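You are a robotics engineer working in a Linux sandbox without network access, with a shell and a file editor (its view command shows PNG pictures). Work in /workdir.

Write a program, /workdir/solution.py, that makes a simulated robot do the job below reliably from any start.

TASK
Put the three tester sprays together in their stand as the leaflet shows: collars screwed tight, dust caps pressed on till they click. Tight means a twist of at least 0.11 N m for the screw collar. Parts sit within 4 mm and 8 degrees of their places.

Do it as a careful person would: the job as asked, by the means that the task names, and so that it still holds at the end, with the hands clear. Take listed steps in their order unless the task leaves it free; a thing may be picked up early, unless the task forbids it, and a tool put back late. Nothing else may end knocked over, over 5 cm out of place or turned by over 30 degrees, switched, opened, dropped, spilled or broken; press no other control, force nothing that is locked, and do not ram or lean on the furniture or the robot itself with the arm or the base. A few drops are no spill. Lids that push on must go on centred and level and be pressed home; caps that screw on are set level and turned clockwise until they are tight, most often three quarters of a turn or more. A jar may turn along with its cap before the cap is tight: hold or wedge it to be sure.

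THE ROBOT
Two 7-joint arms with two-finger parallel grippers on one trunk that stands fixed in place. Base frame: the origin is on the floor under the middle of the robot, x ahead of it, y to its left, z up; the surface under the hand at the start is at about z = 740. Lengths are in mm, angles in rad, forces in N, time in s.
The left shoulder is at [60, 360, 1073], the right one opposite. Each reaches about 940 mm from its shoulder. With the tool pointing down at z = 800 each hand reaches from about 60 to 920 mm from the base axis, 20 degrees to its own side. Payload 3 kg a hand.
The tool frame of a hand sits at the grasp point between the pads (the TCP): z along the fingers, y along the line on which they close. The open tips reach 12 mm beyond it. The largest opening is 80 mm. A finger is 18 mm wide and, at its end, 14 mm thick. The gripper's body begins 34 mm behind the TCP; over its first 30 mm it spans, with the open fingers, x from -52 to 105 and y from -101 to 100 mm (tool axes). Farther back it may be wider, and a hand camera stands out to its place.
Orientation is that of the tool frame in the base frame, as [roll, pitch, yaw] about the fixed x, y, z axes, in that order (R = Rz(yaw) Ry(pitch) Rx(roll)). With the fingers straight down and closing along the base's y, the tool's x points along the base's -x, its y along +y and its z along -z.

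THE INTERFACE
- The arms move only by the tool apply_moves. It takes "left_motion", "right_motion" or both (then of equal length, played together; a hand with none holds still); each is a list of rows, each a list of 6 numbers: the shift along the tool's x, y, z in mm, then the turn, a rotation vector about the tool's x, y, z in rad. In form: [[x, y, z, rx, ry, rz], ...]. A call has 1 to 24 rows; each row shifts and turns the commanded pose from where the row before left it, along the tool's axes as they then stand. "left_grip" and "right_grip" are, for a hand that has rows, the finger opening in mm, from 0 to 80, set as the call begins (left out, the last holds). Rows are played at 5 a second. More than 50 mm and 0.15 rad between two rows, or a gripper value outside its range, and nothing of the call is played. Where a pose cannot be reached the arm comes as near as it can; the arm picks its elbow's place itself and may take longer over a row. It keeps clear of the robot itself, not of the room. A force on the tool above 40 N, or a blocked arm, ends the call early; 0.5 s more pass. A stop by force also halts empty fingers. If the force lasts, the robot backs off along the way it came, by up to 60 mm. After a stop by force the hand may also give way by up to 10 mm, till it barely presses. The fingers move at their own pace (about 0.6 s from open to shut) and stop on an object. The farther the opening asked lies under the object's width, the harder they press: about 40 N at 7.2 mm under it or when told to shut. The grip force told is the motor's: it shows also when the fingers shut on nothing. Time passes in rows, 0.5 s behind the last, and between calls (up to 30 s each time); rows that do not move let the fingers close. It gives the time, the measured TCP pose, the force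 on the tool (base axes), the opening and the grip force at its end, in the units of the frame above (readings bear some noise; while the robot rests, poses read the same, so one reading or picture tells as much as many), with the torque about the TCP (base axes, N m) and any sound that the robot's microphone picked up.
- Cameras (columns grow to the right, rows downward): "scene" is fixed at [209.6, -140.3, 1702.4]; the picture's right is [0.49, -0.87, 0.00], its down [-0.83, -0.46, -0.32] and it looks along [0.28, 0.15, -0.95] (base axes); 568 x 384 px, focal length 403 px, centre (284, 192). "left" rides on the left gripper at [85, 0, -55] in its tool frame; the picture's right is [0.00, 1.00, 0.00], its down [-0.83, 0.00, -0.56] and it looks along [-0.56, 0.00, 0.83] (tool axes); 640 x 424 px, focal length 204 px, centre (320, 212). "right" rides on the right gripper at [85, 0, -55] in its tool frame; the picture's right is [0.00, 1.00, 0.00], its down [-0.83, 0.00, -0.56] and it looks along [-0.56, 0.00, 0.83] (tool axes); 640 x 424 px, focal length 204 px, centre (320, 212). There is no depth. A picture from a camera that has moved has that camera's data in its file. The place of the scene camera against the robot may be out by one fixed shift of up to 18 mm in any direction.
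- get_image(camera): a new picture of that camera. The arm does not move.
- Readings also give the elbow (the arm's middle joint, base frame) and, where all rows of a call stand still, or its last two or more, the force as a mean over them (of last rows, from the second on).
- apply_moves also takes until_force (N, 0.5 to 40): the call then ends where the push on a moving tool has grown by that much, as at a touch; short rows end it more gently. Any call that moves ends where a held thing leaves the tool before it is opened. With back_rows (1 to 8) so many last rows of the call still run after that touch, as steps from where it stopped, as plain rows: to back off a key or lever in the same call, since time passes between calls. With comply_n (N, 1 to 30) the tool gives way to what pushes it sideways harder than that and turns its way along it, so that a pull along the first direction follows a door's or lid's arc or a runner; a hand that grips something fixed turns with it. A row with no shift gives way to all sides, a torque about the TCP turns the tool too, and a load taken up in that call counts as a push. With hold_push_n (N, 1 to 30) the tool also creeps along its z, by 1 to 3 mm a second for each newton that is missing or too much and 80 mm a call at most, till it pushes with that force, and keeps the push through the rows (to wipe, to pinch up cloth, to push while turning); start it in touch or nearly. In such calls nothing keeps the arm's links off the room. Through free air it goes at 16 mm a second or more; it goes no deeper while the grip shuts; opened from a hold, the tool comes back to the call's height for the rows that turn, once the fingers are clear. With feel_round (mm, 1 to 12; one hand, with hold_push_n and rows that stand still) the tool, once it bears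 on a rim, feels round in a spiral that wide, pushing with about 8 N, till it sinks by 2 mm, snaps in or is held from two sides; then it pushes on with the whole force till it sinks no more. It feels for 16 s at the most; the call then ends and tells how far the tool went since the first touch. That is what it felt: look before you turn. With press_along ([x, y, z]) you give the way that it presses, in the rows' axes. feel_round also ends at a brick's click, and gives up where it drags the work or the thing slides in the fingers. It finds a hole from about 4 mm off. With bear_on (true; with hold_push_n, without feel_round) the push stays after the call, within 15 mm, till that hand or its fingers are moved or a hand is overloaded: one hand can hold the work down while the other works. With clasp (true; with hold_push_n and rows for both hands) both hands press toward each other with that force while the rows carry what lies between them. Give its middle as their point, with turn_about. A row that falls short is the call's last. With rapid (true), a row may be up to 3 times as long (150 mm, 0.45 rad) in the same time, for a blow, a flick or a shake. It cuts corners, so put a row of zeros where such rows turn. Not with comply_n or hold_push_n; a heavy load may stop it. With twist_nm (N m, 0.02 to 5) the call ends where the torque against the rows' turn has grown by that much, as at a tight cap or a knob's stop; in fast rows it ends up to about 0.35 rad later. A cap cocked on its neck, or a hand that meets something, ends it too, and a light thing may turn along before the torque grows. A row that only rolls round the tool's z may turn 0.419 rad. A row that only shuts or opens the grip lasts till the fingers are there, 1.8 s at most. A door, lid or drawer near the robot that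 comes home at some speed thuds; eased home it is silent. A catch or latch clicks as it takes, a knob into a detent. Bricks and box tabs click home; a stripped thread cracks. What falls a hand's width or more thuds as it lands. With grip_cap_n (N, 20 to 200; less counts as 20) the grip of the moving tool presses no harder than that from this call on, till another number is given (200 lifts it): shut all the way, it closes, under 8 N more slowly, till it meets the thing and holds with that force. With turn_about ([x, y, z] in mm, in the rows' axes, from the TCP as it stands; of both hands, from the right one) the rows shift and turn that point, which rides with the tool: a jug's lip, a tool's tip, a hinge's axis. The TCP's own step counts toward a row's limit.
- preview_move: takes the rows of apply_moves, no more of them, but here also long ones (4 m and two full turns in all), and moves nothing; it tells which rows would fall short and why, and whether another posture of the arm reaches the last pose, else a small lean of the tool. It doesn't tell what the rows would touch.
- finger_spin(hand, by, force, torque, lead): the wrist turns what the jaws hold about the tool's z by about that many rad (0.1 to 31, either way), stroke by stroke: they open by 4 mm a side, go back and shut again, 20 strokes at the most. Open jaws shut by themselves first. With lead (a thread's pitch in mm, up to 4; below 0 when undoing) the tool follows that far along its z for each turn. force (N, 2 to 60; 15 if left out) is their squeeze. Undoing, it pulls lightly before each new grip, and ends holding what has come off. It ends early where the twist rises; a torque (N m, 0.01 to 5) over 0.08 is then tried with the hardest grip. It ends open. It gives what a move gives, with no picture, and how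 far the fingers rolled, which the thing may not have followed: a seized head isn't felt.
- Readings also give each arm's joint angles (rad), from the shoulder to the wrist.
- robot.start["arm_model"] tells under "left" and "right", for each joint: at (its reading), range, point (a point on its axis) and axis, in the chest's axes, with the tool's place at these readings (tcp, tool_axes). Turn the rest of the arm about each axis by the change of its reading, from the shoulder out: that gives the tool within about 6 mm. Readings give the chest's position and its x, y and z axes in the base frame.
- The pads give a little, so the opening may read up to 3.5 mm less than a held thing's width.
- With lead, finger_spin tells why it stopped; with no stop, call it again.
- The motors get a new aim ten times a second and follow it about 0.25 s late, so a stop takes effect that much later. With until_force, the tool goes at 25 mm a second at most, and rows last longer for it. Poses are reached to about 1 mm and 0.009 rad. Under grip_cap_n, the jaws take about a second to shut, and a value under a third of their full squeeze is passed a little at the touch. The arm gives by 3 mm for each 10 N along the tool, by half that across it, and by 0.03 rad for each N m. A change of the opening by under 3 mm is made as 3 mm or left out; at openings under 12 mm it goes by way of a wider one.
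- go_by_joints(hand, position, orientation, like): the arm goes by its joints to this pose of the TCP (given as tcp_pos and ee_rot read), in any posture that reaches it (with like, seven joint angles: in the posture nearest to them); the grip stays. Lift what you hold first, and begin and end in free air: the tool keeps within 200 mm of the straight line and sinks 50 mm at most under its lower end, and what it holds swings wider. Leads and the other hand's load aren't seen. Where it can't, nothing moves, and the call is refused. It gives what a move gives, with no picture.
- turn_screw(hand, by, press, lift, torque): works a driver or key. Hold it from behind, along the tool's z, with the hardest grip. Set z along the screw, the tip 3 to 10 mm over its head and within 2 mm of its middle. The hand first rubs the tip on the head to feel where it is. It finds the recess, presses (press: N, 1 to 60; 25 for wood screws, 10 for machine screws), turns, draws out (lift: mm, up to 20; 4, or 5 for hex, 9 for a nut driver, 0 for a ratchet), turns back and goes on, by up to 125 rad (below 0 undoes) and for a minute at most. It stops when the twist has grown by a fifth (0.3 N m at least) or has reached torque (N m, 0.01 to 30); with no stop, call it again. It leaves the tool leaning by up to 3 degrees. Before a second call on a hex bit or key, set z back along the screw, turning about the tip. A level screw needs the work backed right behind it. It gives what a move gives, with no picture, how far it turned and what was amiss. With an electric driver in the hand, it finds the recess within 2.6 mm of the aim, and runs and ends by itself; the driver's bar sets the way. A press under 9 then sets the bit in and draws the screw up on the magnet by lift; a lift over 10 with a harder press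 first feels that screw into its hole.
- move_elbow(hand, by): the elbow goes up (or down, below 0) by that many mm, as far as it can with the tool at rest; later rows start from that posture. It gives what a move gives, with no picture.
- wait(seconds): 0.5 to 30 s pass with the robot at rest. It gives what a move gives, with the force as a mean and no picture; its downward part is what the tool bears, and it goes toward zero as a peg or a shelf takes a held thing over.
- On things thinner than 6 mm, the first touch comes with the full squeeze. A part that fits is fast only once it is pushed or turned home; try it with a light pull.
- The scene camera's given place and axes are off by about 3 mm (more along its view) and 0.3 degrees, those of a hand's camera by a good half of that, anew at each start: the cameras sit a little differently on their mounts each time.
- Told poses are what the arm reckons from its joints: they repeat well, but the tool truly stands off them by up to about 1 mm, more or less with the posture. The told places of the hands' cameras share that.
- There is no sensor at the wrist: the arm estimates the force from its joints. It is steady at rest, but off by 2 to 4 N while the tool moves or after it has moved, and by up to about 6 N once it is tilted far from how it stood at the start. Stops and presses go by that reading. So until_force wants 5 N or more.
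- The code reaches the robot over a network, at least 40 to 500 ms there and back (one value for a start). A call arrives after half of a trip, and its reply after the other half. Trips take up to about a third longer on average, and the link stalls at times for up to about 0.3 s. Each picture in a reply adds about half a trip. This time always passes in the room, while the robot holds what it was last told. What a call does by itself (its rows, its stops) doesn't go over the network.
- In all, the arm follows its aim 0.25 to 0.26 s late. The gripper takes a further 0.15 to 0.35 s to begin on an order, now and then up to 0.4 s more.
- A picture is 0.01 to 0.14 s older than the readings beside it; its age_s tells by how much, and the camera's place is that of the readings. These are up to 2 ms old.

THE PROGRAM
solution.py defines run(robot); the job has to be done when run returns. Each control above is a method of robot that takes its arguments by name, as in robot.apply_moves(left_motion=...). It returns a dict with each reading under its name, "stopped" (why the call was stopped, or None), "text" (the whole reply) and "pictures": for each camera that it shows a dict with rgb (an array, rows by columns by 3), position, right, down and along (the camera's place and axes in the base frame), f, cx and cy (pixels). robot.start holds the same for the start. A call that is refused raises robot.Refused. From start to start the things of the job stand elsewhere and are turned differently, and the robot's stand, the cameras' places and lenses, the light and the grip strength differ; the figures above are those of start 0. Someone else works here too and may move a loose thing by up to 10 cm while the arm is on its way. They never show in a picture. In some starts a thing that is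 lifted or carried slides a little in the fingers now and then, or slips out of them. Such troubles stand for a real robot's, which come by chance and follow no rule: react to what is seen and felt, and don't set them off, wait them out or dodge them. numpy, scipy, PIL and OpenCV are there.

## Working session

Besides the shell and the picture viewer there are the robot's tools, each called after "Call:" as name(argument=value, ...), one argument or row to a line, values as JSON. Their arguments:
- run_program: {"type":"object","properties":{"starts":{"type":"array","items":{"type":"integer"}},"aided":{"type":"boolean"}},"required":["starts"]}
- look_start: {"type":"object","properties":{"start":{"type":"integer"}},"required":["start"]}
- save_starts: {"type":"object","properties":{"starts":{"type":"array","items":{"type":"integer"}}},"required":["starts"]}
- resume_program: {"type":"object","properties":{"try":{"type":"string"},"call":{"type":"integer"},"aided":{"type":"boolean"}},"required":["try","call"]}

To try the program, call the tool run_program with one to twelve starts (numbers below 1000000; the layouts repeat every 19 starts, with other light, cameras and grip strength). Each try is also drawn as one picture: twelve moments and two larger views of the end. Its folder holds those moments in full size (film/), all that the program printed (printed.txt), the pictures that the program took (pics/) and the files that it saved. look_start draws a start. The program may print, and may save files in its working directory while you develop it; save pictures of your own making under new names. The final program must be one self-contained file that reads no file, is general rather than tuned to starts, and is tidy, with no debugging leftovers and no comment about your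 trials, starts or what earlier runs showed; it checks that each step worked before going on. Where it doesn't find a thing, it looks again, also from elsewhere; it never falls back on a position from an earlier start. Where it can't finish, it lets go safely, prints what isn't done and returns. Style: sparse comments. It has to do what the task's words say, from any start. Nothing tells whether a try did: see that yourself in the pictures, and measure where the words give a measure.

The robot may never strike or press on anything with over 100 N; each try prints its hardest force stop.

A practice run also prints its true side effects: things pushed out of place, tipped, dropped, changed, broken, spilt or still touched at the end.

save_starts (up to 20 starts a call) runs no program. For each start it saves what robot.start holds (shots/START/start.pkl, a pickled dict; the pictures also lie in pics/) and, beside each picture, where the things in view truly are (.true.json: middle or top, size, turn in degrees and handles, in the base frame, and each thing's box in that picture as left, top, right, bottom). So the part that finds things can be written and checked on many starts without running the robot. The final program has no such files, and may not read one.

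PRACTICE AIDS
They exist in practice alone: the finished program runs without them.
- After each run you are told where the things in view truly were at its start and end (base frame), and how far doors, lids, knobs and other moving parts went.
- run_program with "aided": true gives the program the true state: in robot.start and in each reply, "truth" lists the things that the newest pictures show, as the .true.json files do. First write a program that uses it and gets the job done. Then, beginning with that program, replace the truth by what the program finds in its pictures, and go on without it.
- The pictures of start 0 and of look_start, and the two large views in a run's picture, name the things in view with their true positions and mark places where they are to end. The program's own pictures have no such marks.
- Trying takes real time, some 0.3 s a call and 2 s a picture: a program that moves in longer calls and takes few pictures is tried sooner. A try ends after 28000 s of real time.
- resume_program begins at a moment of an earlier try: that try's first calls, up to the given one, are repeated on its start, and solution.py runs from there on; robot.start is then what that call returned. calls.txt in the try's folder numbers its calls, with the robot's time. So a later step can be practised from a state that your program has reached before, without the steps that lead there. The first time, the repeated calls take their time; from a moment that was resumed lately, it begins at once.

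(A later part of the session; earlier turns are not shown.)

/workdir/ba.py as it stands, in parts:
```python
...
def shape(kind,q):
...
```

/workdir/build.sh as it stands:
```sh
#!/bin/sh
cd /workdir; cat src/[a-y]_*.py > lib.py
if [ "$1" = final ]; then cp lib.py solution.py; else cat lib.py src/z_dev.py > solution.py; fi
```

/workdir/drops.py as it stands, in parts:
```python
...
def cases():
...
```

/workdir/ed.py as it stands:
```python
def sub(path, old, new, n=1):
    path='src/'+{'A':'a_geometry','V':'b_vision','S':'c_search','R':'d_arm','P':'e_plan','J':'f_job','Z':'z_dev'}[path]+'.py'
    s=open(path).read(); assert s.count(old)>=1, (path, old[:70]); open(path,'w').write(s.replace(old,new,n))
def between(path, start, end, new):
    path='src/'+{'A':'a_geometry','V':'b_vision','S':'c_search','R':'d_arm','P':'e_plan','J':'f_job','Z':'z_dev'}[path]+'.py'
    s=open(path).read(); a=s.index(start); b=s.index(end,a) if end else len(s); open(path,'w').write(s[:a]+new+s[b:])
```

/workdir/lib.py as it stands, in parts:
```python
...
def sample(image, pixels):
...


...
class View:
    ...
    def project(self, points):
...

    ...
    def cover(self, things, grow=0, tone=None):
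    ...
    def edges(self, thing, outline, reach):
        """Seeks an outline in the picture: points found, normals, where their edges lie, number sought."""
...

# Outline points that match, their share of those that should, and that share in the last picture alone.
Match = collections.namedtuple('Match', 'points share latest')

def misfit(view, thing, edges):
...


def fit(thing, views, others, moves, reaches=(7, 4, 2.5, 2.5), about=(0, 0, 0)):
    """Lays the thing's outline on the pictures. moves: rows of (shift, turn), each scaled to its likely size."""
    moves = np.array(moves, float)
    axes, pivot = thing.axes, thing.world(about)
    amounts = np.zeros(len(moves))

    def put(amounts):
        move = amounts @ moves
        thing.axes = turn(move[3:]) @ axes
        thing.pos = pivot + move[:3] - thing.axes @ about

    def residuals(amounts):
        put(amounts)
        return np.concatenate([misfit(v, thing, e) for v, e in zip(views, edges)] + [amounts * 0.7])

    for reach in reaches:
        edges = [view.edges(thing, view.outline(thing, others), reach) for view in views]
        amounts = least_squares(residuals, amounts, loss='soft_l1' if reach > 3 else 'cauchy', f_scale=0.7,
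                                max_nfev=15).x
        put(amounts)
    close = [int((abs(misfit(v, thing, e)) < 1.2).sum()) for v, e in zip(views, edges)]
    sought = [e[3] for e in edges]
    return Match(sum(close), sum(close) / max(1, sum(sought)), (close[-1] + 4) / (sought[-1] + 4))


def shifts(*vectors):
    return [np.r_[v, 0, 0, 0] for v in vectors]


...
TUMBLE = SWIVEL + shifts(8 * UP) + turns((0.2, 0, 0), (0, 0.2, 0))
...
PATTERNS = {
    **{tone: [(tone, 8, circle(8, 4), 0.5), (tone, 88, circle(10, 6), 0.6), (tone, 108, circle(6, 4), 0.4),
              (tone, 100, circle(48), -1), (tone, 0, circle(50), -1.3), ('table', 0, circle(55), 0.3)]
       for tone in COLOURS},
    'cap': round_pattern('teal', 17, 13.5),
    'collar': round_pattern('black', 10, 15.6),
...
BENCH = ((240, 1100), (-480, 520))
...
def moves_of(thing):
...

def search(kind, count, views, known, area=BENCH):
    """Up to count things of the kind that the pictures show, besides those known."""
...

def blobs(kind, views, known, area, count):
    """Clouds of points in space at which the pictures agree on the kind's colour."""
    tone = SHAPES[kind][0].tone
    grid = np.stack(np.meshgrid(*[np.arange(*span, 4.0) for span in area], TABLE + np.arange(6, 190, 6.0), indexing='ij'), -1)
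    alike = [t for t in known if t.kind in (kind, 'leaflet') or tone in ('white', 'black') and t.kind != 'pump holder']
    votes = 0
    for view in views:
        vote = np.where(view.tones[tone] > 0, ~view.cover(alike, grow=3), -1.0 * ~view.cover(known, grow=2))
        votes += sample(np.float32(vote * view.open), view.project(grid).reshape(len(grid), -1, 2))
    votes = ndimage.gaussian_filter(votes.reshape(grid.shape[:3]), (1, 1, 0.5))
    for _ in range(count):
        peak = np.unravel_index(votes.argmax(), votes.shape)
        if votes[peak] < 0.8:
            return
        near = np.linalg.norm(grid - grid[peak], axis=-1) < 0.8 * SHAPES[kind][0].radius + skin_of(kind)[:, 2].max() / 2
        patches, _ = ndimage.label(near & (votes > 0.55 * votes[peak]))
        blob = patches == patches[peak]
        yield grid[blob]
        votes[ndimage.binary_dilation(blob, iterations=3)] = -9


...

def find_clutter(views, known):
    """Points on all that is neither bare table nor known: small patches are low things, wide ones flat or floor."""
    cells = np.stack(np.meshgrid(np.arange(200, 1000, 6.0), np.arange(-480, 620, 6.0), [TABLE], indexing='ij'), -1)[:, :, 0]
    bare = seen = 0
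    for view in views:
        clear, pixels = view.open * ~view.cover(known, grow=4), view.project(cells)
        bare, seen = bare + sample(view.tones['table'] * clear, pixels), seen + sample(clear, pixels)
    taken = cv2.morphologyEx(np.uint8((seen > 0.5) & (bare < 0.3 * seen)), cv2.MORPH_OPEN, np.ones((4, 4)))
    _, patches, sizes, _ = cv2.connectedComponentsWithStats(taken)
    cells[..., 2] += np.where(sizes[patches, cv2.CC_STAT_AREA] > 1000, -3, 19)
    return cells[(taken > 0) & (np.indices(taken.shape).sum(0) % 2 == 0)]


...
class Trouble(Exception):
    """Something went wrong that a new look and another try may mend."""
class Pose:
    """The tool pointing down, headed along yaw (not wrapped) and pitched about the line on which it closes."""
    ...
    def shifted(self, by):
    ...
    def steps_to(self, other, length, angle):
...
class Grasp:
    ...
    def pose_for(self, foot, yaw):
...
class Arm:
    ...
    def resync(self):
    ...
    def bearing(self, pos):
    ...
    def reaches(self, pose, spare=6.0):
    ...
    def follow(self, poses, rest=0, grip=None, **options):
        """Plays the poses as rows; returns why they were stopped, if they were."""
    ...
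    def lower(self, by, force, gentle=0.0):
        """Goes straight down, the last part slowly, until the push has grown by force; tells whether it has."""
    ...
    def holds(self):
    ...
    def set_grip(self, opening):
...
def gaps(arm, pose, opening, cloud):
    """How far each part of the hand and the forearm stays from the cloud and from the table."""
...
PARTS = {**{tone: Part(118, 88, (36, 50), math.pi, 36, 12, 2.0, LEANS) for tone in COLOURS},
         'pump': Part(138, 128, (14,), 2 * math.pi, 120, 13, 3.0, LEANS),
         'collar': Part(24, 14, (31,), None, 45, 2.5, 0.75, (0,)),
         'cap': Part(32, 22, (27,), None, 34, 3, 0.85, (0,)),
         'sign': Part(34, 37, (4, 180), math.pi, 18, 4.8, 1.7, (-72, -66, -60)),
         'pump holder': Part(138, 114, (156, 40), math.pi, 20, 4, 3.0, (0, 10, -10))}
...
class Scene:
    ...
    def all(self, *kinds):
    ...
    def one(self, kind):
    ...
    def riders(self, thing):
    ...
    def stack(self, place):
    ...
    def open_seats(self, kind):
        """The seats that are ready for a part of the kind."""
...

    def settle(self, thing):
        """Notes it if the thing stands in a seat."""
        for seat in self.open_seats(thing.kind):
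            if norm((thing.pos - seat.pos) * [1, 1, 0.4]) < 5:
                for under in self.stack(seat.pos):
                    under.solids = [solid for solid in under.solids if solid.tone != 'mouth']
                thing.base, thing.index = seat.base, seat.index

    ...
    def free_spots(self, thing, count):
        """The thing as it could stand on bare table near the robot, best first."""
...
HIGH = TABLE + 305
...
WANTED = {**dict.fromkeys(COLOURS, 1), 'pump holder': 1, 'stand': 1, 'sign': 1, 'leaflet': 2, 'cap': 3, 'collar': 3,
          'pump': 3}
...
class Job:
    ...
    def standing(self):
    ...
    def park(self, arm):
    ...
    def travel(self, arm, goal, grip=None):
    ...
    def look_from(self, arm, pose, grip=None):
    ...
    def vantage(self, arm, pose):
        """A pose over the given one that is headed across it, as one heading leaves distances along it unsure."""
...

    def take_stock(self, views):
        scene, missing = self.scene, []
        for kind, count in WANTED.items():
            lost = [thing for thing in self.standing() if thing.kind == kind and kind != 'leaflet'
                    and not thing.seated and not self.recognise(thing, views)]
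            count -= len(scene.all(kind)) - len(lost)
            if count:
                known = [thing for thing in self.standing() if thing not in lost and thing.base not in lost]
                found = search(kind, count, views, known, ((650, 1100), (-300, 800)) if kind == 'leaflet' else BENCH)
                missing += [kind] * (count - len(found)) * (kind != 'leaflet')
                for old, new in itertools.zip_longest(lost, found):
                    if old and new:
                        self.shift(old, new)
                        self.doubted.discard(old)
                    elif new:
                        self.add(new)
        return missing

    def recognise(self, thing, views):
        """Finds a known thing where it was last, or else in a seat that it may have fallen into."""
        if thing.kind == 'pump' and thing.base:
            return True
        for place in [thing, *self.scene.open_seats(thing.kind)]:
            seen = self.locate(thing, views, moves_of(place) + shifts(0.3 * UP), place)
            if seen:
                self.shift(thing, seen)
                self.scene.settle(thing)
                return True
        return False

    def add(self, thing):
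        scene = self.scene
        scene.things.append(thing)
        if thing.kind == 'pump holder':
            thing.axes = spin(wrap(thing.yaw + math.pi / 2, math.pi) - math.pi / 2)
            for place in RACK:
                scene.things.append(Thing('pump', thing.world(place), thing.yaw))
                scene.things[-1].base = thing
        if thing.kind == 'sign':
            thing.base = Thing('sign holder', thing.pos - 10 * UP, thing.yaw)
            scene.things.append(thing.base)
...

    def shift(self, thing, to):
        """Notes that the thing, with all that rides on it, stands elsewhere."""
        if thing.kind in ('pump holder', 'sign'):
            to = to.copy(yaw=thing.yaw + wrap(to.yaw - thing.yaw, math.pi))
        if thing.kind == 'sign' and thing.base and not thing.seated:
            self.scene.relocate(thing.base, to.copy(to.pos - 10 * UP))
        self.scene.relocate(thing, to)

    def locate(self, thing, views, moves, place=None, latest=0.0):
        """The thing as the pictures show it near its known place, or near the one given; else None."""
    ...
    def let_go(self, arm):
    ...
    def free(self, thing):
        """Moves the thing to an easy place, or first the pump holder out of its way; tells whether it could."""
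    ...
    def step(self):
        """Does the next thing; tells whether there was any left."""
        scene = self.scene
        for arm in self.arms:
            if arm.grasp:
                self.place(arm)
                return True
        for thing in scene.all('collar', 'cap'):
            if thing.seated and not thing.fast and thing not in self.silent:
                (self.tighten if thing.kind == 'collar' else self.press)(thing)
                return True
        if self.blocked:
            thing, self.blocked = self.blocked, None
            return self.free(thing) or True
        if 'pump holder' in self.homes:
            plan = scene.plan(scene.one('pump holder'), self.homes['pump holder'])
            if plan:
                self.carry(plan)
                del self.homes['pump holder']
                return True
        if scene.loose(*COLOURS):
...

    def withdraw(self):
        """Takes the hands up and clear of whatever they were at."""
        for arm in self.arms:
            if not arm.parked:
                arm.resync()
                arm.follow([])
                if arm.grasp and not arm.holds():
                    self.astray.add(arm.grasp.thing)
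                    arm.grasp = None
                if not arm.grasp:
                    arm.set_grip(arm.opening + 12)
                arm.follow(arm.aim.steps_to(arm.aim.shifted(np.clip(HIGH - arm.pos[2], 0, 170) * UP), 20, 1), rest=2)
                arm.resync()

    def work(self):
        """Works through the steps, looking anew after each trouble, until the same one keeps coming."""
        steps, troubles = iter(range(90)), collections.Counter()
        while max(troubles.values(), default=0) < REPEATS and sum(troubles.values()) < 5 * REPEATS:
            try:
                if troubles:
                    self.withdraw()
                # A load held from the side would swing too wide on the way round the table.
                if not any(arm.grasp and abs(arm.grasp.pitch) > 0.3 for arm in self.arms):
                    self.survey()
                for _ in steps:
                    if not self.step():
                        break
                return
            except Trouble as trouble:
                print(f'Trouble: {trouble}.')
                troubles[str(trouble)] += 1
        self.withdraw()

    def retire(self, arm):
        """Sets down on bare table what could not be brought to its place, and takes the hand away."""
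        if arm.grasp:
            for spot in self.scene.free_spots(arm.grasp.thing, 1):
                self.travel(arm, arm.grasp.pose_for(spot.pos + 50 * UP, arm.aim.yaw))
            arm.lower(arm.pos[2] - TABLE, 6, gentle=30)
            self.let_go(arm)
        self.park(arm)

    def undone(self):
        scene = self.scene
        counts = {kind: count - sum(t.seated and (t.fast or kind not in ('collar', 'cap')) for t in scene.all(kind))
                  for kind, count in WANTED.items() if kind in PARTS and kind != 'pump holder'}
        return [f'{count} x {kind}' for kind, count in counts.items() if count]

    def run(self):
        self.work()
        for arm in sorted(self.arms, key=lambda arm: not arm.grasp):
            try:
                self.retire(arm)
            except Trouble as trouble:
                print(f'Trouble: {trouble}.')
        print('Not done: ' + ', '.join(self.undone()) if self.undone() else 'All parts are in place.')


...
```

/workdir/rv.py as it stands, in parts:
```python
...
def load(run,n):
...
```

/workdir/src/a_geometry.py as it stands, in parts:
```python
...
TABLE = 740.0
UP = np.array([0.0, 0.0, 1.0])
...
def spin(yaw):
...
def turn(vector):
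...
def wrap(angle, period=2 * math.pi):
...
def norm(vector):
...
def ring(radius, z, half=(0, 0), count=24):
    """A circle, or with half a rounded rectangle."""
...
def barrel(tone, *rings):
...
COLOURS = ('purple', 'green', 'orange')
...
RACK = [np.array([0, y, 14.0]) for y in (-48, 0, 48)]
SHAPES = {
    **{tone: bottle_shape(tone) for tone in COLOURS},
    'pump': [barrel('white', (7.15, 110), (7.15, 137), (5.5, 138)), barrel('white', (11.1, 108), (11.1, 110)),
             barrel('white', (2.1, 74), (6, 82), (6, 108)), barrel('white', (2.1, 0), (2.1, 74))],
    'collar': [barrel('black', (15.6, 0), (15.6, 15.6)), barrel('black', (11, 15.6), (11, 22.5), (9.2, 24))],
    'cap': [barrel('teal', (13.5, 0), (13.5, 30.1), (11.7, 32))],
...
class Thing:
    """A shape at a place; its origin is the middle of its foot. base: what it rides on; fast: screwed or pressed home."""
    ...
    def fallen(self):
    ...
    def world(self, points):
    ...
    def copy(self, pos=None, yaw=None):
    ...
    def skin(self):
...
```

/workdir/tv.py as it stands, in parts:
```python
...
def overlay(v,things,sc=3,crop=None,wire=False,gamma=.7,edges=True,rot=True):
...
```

View /workdir/v/a.png

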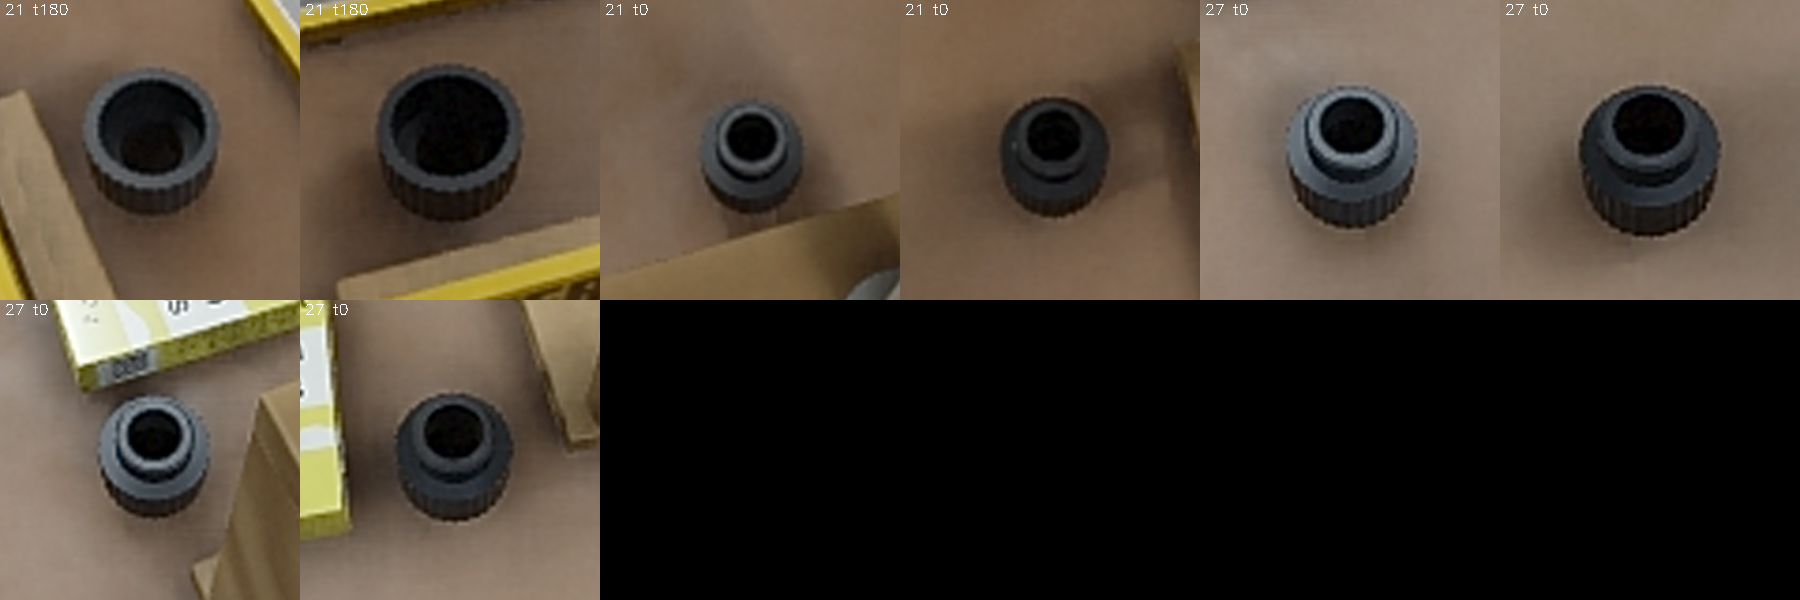

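```bash
cd /workdir && export OMP_NUM_THREADS=1 && python3 - <<'E'
from ed import *
sub('V',"""# Outline points that match, their share of those that should, and that share in the last picture alone.
Match = collections.namedtuple('Match', 'points share latest')""","""# Outline points that match, their share of those that should, that share in the last picture alone,
# and a measure that ranks matches by both their extent and their closeness.
Match = collections.namedtuple('Match', 'points share latest merit')""")
between('V',"    close = [int((abs(misfit","def shifts(",'''    errors = [abs(misfit(v, thing, e)) for v, e in zip(views, edges)]
    close, sought = [int((error < 1.2).sum()) for error in errors], max(1, sum(e[3] for e in edges))
    merit = np.exp(-3 * np.concatenate(errors) ** 2).sum() ** 2 / sought
    return Match(sum(close), sum(close) / sought, (close[-1] + 4) / (edges[-1][3] + 4), merit)


''')
between('S',"def blobs(","def find_clutter(",'''# The parts that can fall any way up: the height of the middle of their bulk, and their length.
BULKS = {**dict.fromkeys(COLOURS, (55, 118)), 'pump': (110, 138), 'collar': (12, 24), 'cap': (16, 32)}


def blobs(kind, views, known, area):
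    """Clouds of points in space at which the pictures agree on the kind's colour."""
    tone = SHAPES[kind][0].tone
    spans = [np.arange(*span, 4.0) for span in area] + [TABLE + np.arange(6, 190, 6.0)]
    grid = np.stack(np.meshgrid(*spans, indexing='ij'), -1)
    alike = [t for t in known if t.kind in (kind, 'leaflet') or tone in ('white', 'black') and t.kind != 'pump holder']
    votes = 0
    for view in views:
        vote = np.where(view.tones[tone] > 0, ~view.cover(alike, grow=2), -1.0 * ~view.cover(known, grow=2))
        votes += sample(np.float32(vote * view.open), view.project(grid).reshape(len(grid), -1, 2))
    votes = ndimage.gaussian_filter(votes.reshape(grid.shape[:3]), (1, 1, 0.5)) * (1 - (spans[2] - TABLE) / 500)
    for _ in range(8):
        peak = np.unravel_index(votes.argmax(), votes.shape)
        if votes[peak] < 0.7:
            return
        near = np.linalg.norm(grid - grid[peak], axis=-1) < 15 + BULKS[kind][1] / 2
        patches, _ = ndimage.label(near & (votes > 0.55 * votes[peak]))
        blob = patches == patches[peak]
        yield grid[blob]
        votes[ndimage.binary_dilation(blob, iterations=4)] = -9


def attitudes(kind, blob):
    """The ways in which a thing of the kind could fill the blob."""
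    axis = np.linalg.eigh(np.cov(blob.T, bias=True))[1][:, 2]
    yaw, tilt = math.atan2(axis[1], axis[0]), math.acos(np.clip(axis[2], -1, 1))
    if kind in ('cap', 'collar'):
        ways = [(0, 0), (0, math.pi)] + [(yaw + more, math.pi / 2) for more in np.arange(8) * math.pi / 4]
    else:
        ways = [(yaw, 0), (yaw, tilt), (yaw + math.pi, math.pi - tilt), (yaw, math.pi / 2), (yaw + math.pi, math.pi / 2)]
    rolls = (0, math.pi / 2) if kind in COLOURS else (0,)
    return [spin(yaw) @ turn([0, tilt, 0]) @ spin(roll) for (yaw, tilt), roll in itertools.product(ways, rolls)]


def hollow(thing, views):
    """Whether the upper end of a standing cap or collar is its wide open one, which is shaded inside."""
    radius, dim, least = (12, 0.5, 0.6) if thing.kind == 'collar' else (9.5, 0.8, 0.3)
    disc = thing.world(np.vstack([ring(r, BULKS[thing.kind][1], count=int(3 * r)) for r in np.arange(1, radius + 3)]))
    inside = np.linalg.norm((disc - thing.pos)[:, :2], axis=1) < radius
    lights = [sample(view.rgb.max(-1), view.project(disc)[None])[0] for view in views]
    return min((light[inside] < dim * np.percentile(light, 90)).mean() for light in lights) > least


def search_fallen(kind, views, known, area=BENCH):
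    """A thing of the kind in whatever attitude the pictures show it, or None."""
    middle, found = BULKS[kind][0] * UP, []
    for blob in blobs(kind, views, known, area):
        for axes in attitudes(kind, blob):
            thing = Thing(kind, blob.mean(0) - axes @ middle, axes=axes)
            thing.pos[2] += max(0, TABLE - thing.skin()[:, 2].min())
            match = fit(thing, views, known, TUMBLE, (12, 8, 5, 2.5, 2.5), middle)
            if match.points > 40 and match.share > 0.45 and thing.skin()[:, 2].min() > TABLE - 14:
                found.append((match.merit, thing))
    if not found:
        return None
    thing = max(found, key=lambda entry: entry[0])[1]
    if thing.axes[2, 2] > 0.99 or kind in ('cap', 'collar') and abs(thing.axes[2, 2]) > 0.9:
        thing = Thing(kind, thing.world(middle) - middle, thing.yaw)
        fit(thing, views, known, moves_of(thing) + shifts(8 * UP))
        thing.pos[2] = TABLE if thing.pos[2] < TABLE + 7 else thing.pos[2]
        if kind in ('cap', 'collar') and hollow(thing, views):
            thing = Thing(kind, thing.world(2 * middle), axes=turn([math.pi, 0, 0]))
    return thing


''')
sub('P',"    def settle(self, thing):",'''    def open_holes(self):
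        """A pump as it would stand in each empty hole of its holder."""
        holder = self.one('pump holder')
        holes = [Thing('pump', holder.world(place), holder.yaw) for place in RACK]
        for hole in holes:
            hole.base = holder
        return [hole for hole in holes if all(norm(hole.pos - pump.pos) > 9 for pump in self.riders(holder))]

    def settle(self, thing):''')
between('J',"    def take_stock(","    def shift(",'''    def take_stock(self, views):
        missing = []
        for kind, count in WANTED.items():
            lost = [thing for thing in self.standing() if thing.kind == kind and kind != 'leaflet'
                    and not thing.seated and not self.recognise(thing, views)]
            known = [thing for thing in self.standing() if thing not in lost and thing.base not in lost]
            new = count - len(self.scene.all(kind))
            if new:
                found = search(kind, new, views, known, ((650, 1100), (-300, 800)) if kind == 'leaflet' else BENCH)
                missing += [kind] * (new - len(found)) * (kind != 'leaflet')
                for thing in found:
                    self.add(thing)
                known += found
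            for thing in lost:
                if self.find_again(thing, views, known):
                    known.append(thing)
                else:
                    missing.append(kind)
        return missing

    def recognise(self, thing, views):
        """Finds a known thing where it was last, or else in a seat or hole that it may have fallen into."""
        scene = self.scene
        if thing.kind == 'pump' and thing.base:
            return True
        places = [thing] * (thing not in self.astray) + scene.open_seats(thing.kind)
        for place in places + scene.open_holes() * (thing.kind == 'pump'):
            seen = self.locate(thing, views, moves_of(place) + shifts(0.3 * UP), place)
            if seen:
                self.shift(thing, seen)
                thing.base = thing.base if place.seated else place.base
                scene.settle(thing)
                self.astray.discard(thing)
                return True
        return False

    def find_again(self, thing, views, known):
        """Searches the whole table for a thing that has been moved or has fallen."""
        if thing.kind not in BULKS:
            self.astray.discard(thing)
        found = thing.kind in PATTERNS and thing not in self.astray and search(thing.kind, 1, views, known)
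        seen = found[0] if found else thing.kind in BULKS and search_fallen(thing.kind, views, known)
        if seen:
            self.shift(thing, seen)
            self.doubted.discard(thing)
            if not found:
                self.astray.add(thing)
        return bool(seen)

    def examine(self, thing):
        """Sees from close by, and from two sides, how a thing has come to rest."""
        self.astray.discard(thing)
        middle, cloud = thing.world(BULKS[thing.kind][0] * UP), self.scene.cloud()
        arm = self.arms[int(middle[1] > 0)]
        for rise, back in itertools.product(range(80, 220, 15), (0, 50, 100, 150)):
            yaw = arm.bearing(middle) / 2
            over = Pose(middle + spin(yaw) @ [-back, 0, rise], yaw, back / 300)
            if arm.reaches(over, 15) and gaps(arm, over, 80, cloud).min() > 14:
                views = [self.look_from(arm, pose, 80) for pose in (self.vantage(arm, over), over)]
                seen = search_fallen(thing.kind, views, [other for other in self.standing() if other is not thing],
                                     [(at - 70, at + 70) for at in middle[:2]])
                if not seen:
                    raise Trouble(f'the {thing.kind} does not show from close by')
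                return self.shift(thing, seen)

    def add(self, thing):
        scene = self.scene
        scene.things.append(thing)
        if thing.kind == 'pump holder':
            thing.axes = spin(wrap(thing.yaw + math.pi / 2, math.pi) - math.pi / 2)
            scene.things += scene.open_holes()
        if thing.kind == 'sign':
            thing.base = Thing('sign holder', thing.pos - 10 * UP, thing.yaw)
            scene.things.append(thing.base)
            self.homes['sign holder'] = thing.base.copy()

''')
sub('J',"""        if self.blocked:
            thing, self.blocked""","""        for thing in scene.all(*BULKS):
            if thing in self.astray:
                self.examine(thing)
                return True
            if thing.fallen and thing.kind != 'pump':
                if not self.free(thing):
                    raise Trouble(f'no way to set the fallen {thing.kind} upright')
                return True
        if self.blocked:
            thing, self.blocked""")
between('J',"    def withdraw(self):","    def work(self):",'''    def withdraw(self):
        """Takes the hands up and clear of whatever they were at."""
        for arm in self.arms:
            if not arm.parked:
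                arm.resync()
                arm.follow([])
                slipped = arm.grasp and not arm.holds()
                if slipped:
                    self.astray.add(arm.grasp.thing)
                    arm.grasp = arm.grasp if arm.opening > 8 else None
                if not arm.grasp:
                    arm.set_grip(arm.opening + 12)
                arm.follow(arm.aim.steps_to(arm.aim.shifted(np.clip(HIGH - arm.pos[2], 0, 170) * UP), 20, 1), rest=2)
                arm.resync()
                if slipped and arm.grasp:
                    # The fingers have caught it by its neck.
                    arm.grasp.foot += (PARTS[arm.grasp.thing.kind].height - PARTS[arm.grasp.thing.kind].grasp) * UP
                    self.set_down(arm)

    def set_down(self, arm):
        """Sets what the arm holds down on bare table."""
        for spot in self.scene.free_spots(arm.grasp.thing, 1):
            self.travel(arm, arm.grasp.pose_for(spot.pos + 40 * UP, arm.bearing(spot.pos) / 2))
        arm.lower(arm.pos[2] - TABLE, 6)
        arm.grasp.thing.pos[2] = TABLE
        self.let_go(arm)

''')
between('J',"    def retire(self, arm):","    def undone(self):","")
sub('J',"""                self.retire(arm)
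""","""                if arm.grasp:
                    self.set_down(arm)
                self.park(arm)
""")
E
./build.sh; cat > t6.py <<'E'
from drops import *
import time
HH={'pump':69,'collar':12,'cap':16}
def known_for(c,all_cases,v):
    K=list(v.things)
    for o in all_cases:
        if o['run']==c['run'] and o is not c and o['kind']==c['kind']:
            K.append(Thing(o['kind'],o['c'],solids=[barrel(None,(16,-16),(16,16))]))
    return K
def tilt(t): return math.degrees(math.acos(np.clip(t.axes[2,2],-1,1)))
if __name__=='__main__':
    C=list(cases())
    for c in C:
        if c['kind'] not in sys.argv[1].split(',') : continue
        sv=[load(c['run'],n) for n in c['survey']]; cl=[load(c['run'],n) for n in c['close']]
        K=known_for(c,C,sv[0]); out=[]
        for vs,A in ((sv,BENCH),(cl,[(x-70,x+70) for x in c['c'][:2]]))[:1+bool(cl)]:
            t0=time.time(); t=search_fallen(c['kind'],vs,K,A)
            out.append('%.0fs '%(time.time()-t0)+(f"t{tilt(t):.0f} d{(t.world([0,0,HH.get(c['kind'],59)])-c['c']).round().astype(int)}" if t else 'NONE'))
        print(c['s'],c['kind'],'true tilt',c['tilt'],'z',c['c'][2],' | '.join(out))
E
python3 t6.py cap,collar > o1 & python3 t6.py pump,purple,orange > o2; wait; cat o1 o2
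```

```text
19 cap true tilt 0 z 756.0 6s t0 d[-1  0  0] | 1s t0 d[-2  0  0]
19 collar true tilt 0 z 752.0 8s t0 d[-2  0  0] | 0s t0 d[0 0 0]
19 cap true tilt 0 z 756.0 6s t0 d[0 0 0] | 0s t0 d[-1  0  0]
19 collar true tilt 0 z 752.0 8s t0 d[0 1 0] | 0s t0 d[-1  0  0]
19 cap true tilt 0 z 756.0 6s t0 d[-1  1  0] | 0s t0 d[1 0 0]
20 collar true tilt 0 z 752.0 8s t0 d[ 0 -1  0] | 2s t0 d[ 0 -1  0]
20 cap true tilt 0 z 756.0 6s t0 d[-2 -1  0] | 0s t0 d[ 0 -1  0]
20 collar true tilt 0 z 752.0 8s t0 d[ 0 -3  0] | 2s t0 d[ 0 -2  0]
20 cap true tilt 90 z 753.0 6s t89 d[ 0 -2  2] | 1s t88 d[ 1 -1 -2]
21 cap true tilt 0 z 774.0 8s t0 d[-1 -2 -1] | 2s t0 d[ 0 -1 -1]
21 collar true tilt 180 z 752.0 8s t180 d[-1  0  0] | 2s t180 d[0 0 8]
21 cap true tilt 0 z 756.0 7s t0 d[-1 -2  0] | 0s t0 d[ 0 -1  0]
21 collar true tilt 0 z 752.0 8s t0 d[ 0 -1  0] | 1s t0 d[ 0 -1  0]
22 collar true tilt 0 z 752.0 8s t0 d[1 1 0] | 1s t0 d[-1  1  0]
22 cap true tilt 90 z 753.0 6s t92 d[2 0 0]
22 cap true tilt 89 z 753.0 7s t88 d[ 2  0 -1] | 1s t89 d[ 0  0 -1]
22 collar true tilt 0 z 752.0 8s t0 d[0 0 0] | 1s t0 d[-1  0  0]
25 collar true tilt 0 z 752.0 8s t80 d[-2 -3 -4] | 1s t0 d[-1  0  0]
25 cap true tilt 0 z 774.0 7s t0 d[ 1 -1 -2] | 2s t180 d[ 0 -1 -2]
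25 collar true tilt 0 z 752.0 8s t0 d[0 0 0] | 2s t0 d[0 0 0]
25 cap true tilt 0 z 756.0 6s t0 d[1 0 0] | 1s t0 d[-1  0  0]
27 collar true tilt 0 z 752.0 7s t0 d[0 0 0] | 0s t0 d[1 0 0]
27 cap true tilt 0 z 756.0 3s t0 d[0 0 0] | 0s t0 d[-1  0  0]
27 collar true tilt 0 z 752.0 8s t0 d[0 0 0] | 1s t0 d[ 0 -1  0]
27 cap true tilt 90 z 753.0 3s t91 d[-1  0  1] | 1s t93 d[-1 -1  3]
19 purple true tilt 90 z 765.0 11s t90 d[0 1 0] | 4s t89 d[-1  1  0]
19 pump true tilt 90 z 752.0 7s t91 d[-1  0  0] | 0s t91 d[ 0  0 -2]
19 pump true tilt 91 z 752.0 7s t90 d[-1  1  0] | 1s t86 d[ 2  1 -7]
20 purple true tilt 0 z 799.0 7s t0 d[-1 -2  0]
20 pump true tilt 85 z 748.0 6s t85 d[ 0 -3  1] | 1s t85 d[-1 -2  0]
20 pump true tilt 119 z 789.0 6s t85 d[ 10 166 -40] | 0s NONE
21 pump true tilt 0 z 823.0 6s NONE | 2s t0 d[0 0 0]
21 pump true tilt 85 z 748.0 7s NONE
21 orange true tilt 0 z 799.0 12s t0 d[-1  0  0] | 2s NONE
22 purple true tilt 0 z 799.0 11s t0 d[ 1 -1  0] | 3s t0 d[ 1 -1  0]
22 pump true tilt 0 z 829.0 6s NONE | 0s NONE
22 pump true tilt 11 z 864.0 6s NONE | 0s NONE
25 purple true tilt 67 z 791.0 16s t67 d[0 0 0] | 6s NONE
25 pump true tilt 0 z 823.0 6s NONE | 2s t0 d[-1  0 -2]
25 pump true tilt 90 z 752.0 6s NONE | 1s t90 d[-1  0 -1]
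27 pump true tilt 90 z 752.0 6s t90 d[1 0 0] | 1s t90 d[ 1  0 -1]
27 pump true tilt 85 z 748.0 6s t90 d[-149  116    4] | 1s t85 d[-1  0  1]
27 orange true tilt 0 z 799.0 11s t0 d[-1  0  0] | 3s NONE
```

```bash
cd /workdir && export OMP_NUM_THREADS=1 && cat > t7.py <<'E'
from t6 import *
C=list(cases())
for c in C:
    if c['kind']!='pump' or (c['s'],c['tilt']) not in ((21,85),(22,11),(25,90),(27,85)): continue
    sv=[load(c['run'],n) for n in c['survey']]; K=known_for(c,C,sv[0])
    print(c['s'],c['c'],[(t.pos.round(),round(math.degrees(t.yaw))) for t in K if t.kind=='leaflet'],[(t['centre'],t['yaw']) for t in sv[1].truth+sv[4].truth if 'leaf' in t['name']])
    for b in blobs('pump',sv,K,BENCH): print('   ',len(b),b.mean(0).round(),np.ptp(b,axis=0))
    if c['s']==27:
        ims=[]
        for v in (sv[1],sv[4],sv[2]):
            im=overlay(v,[],1,rot=False); m=v.cover([t for t in K if t.kind!='pump holder'],grow=2); im[m]//=3; im[(v.tones['white']>0)&~m]=(255,0,255); ims.append(im[::-1,::-1])
        grid(ims,3)
E
python3 t7.py
```

```text
21 [805.   9. 748.] [(array([870., 495., 740.]), -90), (array([ 850., -110.,  740.]), -80)] [([946.0, -89.0, 873.0], -80.0)]
    7913 [ 729. -370.  771.] [160. 124.  78.]
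    194 [652. 264. 757.] [24. 52. 30.]
    5613 [ 860. -401.  773.] [144. 132.  78.]
    3291 [ 966. -457.  777.] [136.  72.  78.]
    393 [ 909. -427.  826.] [100.  60.  48.]
    7772 [ 604. -434.  774.] [160. 104.  78.]
    1286 [ 732. -463.  768.] [104.  60.  60.]
    697 [ 807. -452.  769.] [88. 96. 66.]
22 [716. -79. 864.] [(array([920., 550., 740.]), -92), (array([910.,  -5., 740.]), -104)] []
    10074 [ 682. -347.  772.] [160. 148.  78.]
    3186 [ 800. -390.  764.] [132. 120.  66.]
    5187 [ 569. -315.  783.] [136. 108.  78.]
    6893 [ 600. -431.  779.] [156. 116.  78.]
    983 [ 692. -466.  777.] [108.  48.  78.]
    157 [ 761. -290.  772.] [68. 44. 48.]
    283 [563. 315. 759.] [24. 60. 36.]
    1988 [ 484. -335.  768.] [ 68. 136.  66.]
25 [530. 237. 752.] [(array([820., 640., 740.]), -90), (array([780.,  55., 740.]), -92)] [([874.0, 47.0, 873.0], -92.0), ([874.0, 47.0, 873.0], -92.0)]
    6122 [ 720. -279.  765.] [156. 160.  66.]
    6273 [ 605. -227.  775.] [156.  96.  78.]
    2796 [ 613. -337.  763.] [120. 132.  54.]
    69 [ 820. -338.  748.] [52. 32.  6.]
    5430 [ 500. -249.  776.] [128. 112.  78.]
    327 [ 677. -214.  825.] [72. 84. 54.]
    8487 [ 517. -368.  774.] [152. 144.  78.]
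    2087 [ 587. -451.  766.] [124.  84.  66.]
27 [790. -73. 748.] [(array([870., 445., 740.]), -90), (array([810., -40., 740.]), -92)] [([907.0, -49.0, 873.0], -91.0)]
    70 [597.  58. 753.] [36. 12. 18.]
    243 [513. 213. 758.] [20. 52. 30.]
    9522 [ 704. -421.  775.] [160. 124.  66.]
    156 [652. 214. 758.] [24. 48. 30.]
    4201 [ 599. -437.  786.] [120. 108.  78.]
    4300 [ 826. -443.  772.] [128.  92.  66.]
    1500 [ 917. -455.  779.] [112.  80.  78.]
    2096 [ 777. -368.  822.] [152.  92.  96.]
```

View /workdir/v/a.png

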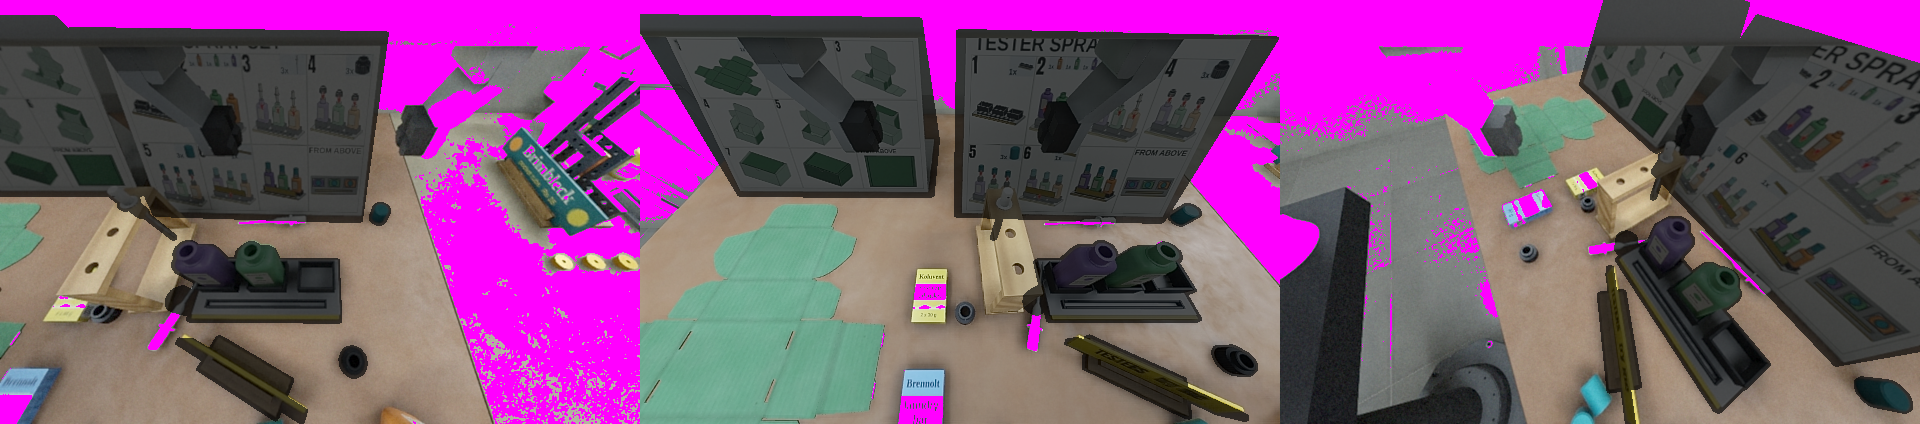

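```bash
cd /workdir && export OMP_NUM_THREADS=1 && python3 - <<'E'
from ed import *
between('S',"    alike = [t for t in known","    votes = ndimage",'''    plain = tone in ('white', 'black')
    alike = [t for t in known if t.kind in (kind, 'leaflet') or plain and t.kind != 'pump holder']
    votes = 0
    for view in views:
        mask = view.tones[tone] * ~view.cover(alike, grow=1)
        floor = cv2.dilate(cv2.blur(mask, (61, 61)), np.ones((41, 41))) > 0.45 if plain else False
        vote = np.where(floor, -0.3, np.where(mask > 0, 1, -1.0 * ~view.cover(known, grow=2)))
        votes += sample(np.float32(vote * view.open), view.project(grid).reshape(len(grid), -1, 2))
''')
between('S',"def search_fallen(","    if not found:",'''def search_fallen(kind, views, known, guess=None):
    """A thing of the kind in whatever attitude the pictures show it, near the guess if there is one; or None."""
    middle, found = BULKS[kind][0] * UP, []
    area = [(at - 70, at + 70) for at in guess.world(middle)[:2]] if guess else BENCH
    trials = [Thing(kind, blob.mean(0) - axes @ middle, axes=axes)
              for blob in blobs(kind, views, known, area) for axes in attitudes(kind, blob)]
    for thing in trials + [guess.copy()] if guess else trials:
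        thing.pos[2] += max(0, TABLE - thing.skin()[:, 2].min())
        match = fit(thing, views, known, TUMBLE, (12, 8, 5, 2.5, 2.5), middle)
        if match.points > 40 and match.share > 0.45 and thing.skin()[:, 2].min() > TABLE - 14:
            found.append((match.merit, thing))
''')
sub('J',"""[other for other in self.standing() if other is not thing],
                                     [(at - 70, at + 70) for at in middle[:2]])""","""[other for other in self.standing() if other is not thing], thing)""")
E
./build.sh; cat > t6.py <<'E'
from drops import *
import time
HH={'pump':69,'collar':12,'cap':16}
def known_for(c,all_cases,v):
    K=list(v.things)
    for o in all_cases:
        if o['run']==c['run'] and o is not c and o['kind']==c['kind']:
            if o['kind']=='pump':
                t=search_fallen('pump',[load(o['run'],n) for n in o['survey']+o['close']],v.things,Thing('pump',o['c']-[0,0,69 if o['tilt']<20 else 110]))
                if t and norm(t.world([0,0,69])-o['c'])<15: K.append(t)
            else: K.append(Thing(o['kind'],o['c'],solids=[barrel(None,(16,-16),(16,16))]))
    return K
def tilt(t): return math.degrees(math.acos(np.clip(t.axes[2,2],-1,1)))
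if __name__=='__main__':
    C=list(cases())
    for c in C:
        if c['kind'] not in sys.argv[1].split(',') : continue
        sv=[load(c['run'],n) for n in c['survey']]; cl=[load(c['run'],n) for n in c['close']]
        K=known_for(c,C,sv[0]); out=[]; t=None
        for vs in (sv,cl)[:1+bool(cl)]:
            t0=time.time(); t=search_fallen(c['kind'],vs,K,t)
            out.append('%.0fs '%(time.time()-t0)+(f"t{tilt(t):.0f} d{(t.world([0,0,HH.get(c['kind'],59)])-c['c']).round().astype(int)}" if t else 'NONE'))
            if not t: break
        print(c['s'],c['kind'],'true tilt',c['tilt'],'z',c['c'][2],' | '.join(out))
E
python3 t6.py pump > o1 & python3 t6.py purple,orange,collar > o2; wait; cat o1 o2
```

```text
19 pump true tilt 90 z 752.0 6s t91 d[-1  0  0] | 0s t91 d[ 0  0 -2]
19 pump true tilt 91 z 752.0 7s t91 d[-1  1  0] | 1s t85 d[ 3  1 -8]
20 pump true tilt 85 z 748.0 7s t85 d[ 0 -3  0] | 1s t85 d[-1 -2  0]
20 pump true tilt 119 z 789.0 5s NONE
21 pump true tilt 0 z 823.0 7s t0 d[ 0  0 -1] | 1s t0 d[0 0 0]
21 pump true tilt 85 z 748.0 7s t89 d[-11  19  -3]
22 pump true tilt 0 z 829.0 6s t0 d[ 1  0 -1] | 0s t0 d[ 1 -1  0]
22 pump true tilt 11 z 864.0 6s t11 d[ 1  0 -1] | 0s t11 d[ 1  0 -1]
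25 pump true tilt 0 z 823.0 8s t0 d[ 2  2 -3] | 2s t0 d[-1  0 -2]
25 pump true tilt 90 z 752.0 7s t90 d[ 0  2 -2] | 0s t90 d[-1  0 -1]
27 pump true tilt 90 z 752.0 6s t90 d[1 0 0] | 0s t90 d[ 1  0 -1]
27 pump true tilt 85 z 748.0 5s t85 d[-2  0  1] | 1s t85 d[-1  0  1]
19 purple true tilt 90 z 765.0 10s t90 d[0 1 0] | 2s t89 d[-1  1  0]
19 collar true tilt 0 z 752.0 7s t0 d[-2  0  0] | 0s t0 d[0 0 0]
19 collar true tilt 0 z 752.0 7s t0 d[0 1 0] | 0s t0 d[-1  0  0]
20 purple true tilt 0 z 799.0 9s t0 d[-1 -2  0]
20 collar true tilt 0 z 752.0 9s t0 d[ 0 -1  0] | 1s t0 d[ 0 -1  0]
20 collar true tilt 0 z 752.0 9s t0 d[ 0 -3  0] | 2s t0 d[ 0 -2  0]
21 orange true tilt 0 z 799.0 12s t0 d[-1  0  0] | 4s t0 d[0 0 0]
21 collar true tilt 180 z 752.0 8s t180 d[-1  0  0] | 2s t180 d[0 0 8]
21 collar true tilt 0 z 752.0 8s t0 d[ 0 -1  0] | 1s t0 d[ 0 -1  0]
22 purple true tilt 0 z 799.0 11s t0 d[ 1 -1  0] | 3s t0 d[ 1 -1  0]
22 collar true tilt 0 z 752.0 8s t0 d[1 1 0] | 0s t0 d[-1  1  0]
22 collar true tilt 0 z 752.0 7s t0 d[0 0 0] | 1s t0 d[-1  0  0]
25 purple true tilt 67 z 791.0 15s t67 d[0 0 0] | 6s t67 d[0 0 0]
25 collar true tilt 0 z 752.0 7s t83 d[-2 -3 -4] | 1s t0 d[-1  0  0]
25 collar true tilt 0 z 752.0 7s t0 d[0 0 0] | 1s t0 d[0 0 0]
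27 orange true tilt 0 z 799.0 11s t0 d[-1  0  0] | 2s t0 d[-1  0  0]
27 collar true tilt 0 z 752.0 6s t0 d[0 0 0] | 0s t0 d[1 0 0]
27 collar true tilt 0 z 752.0 7s t0 d[0 0 0] | 1s t0 d[ 0 -1  0]
```

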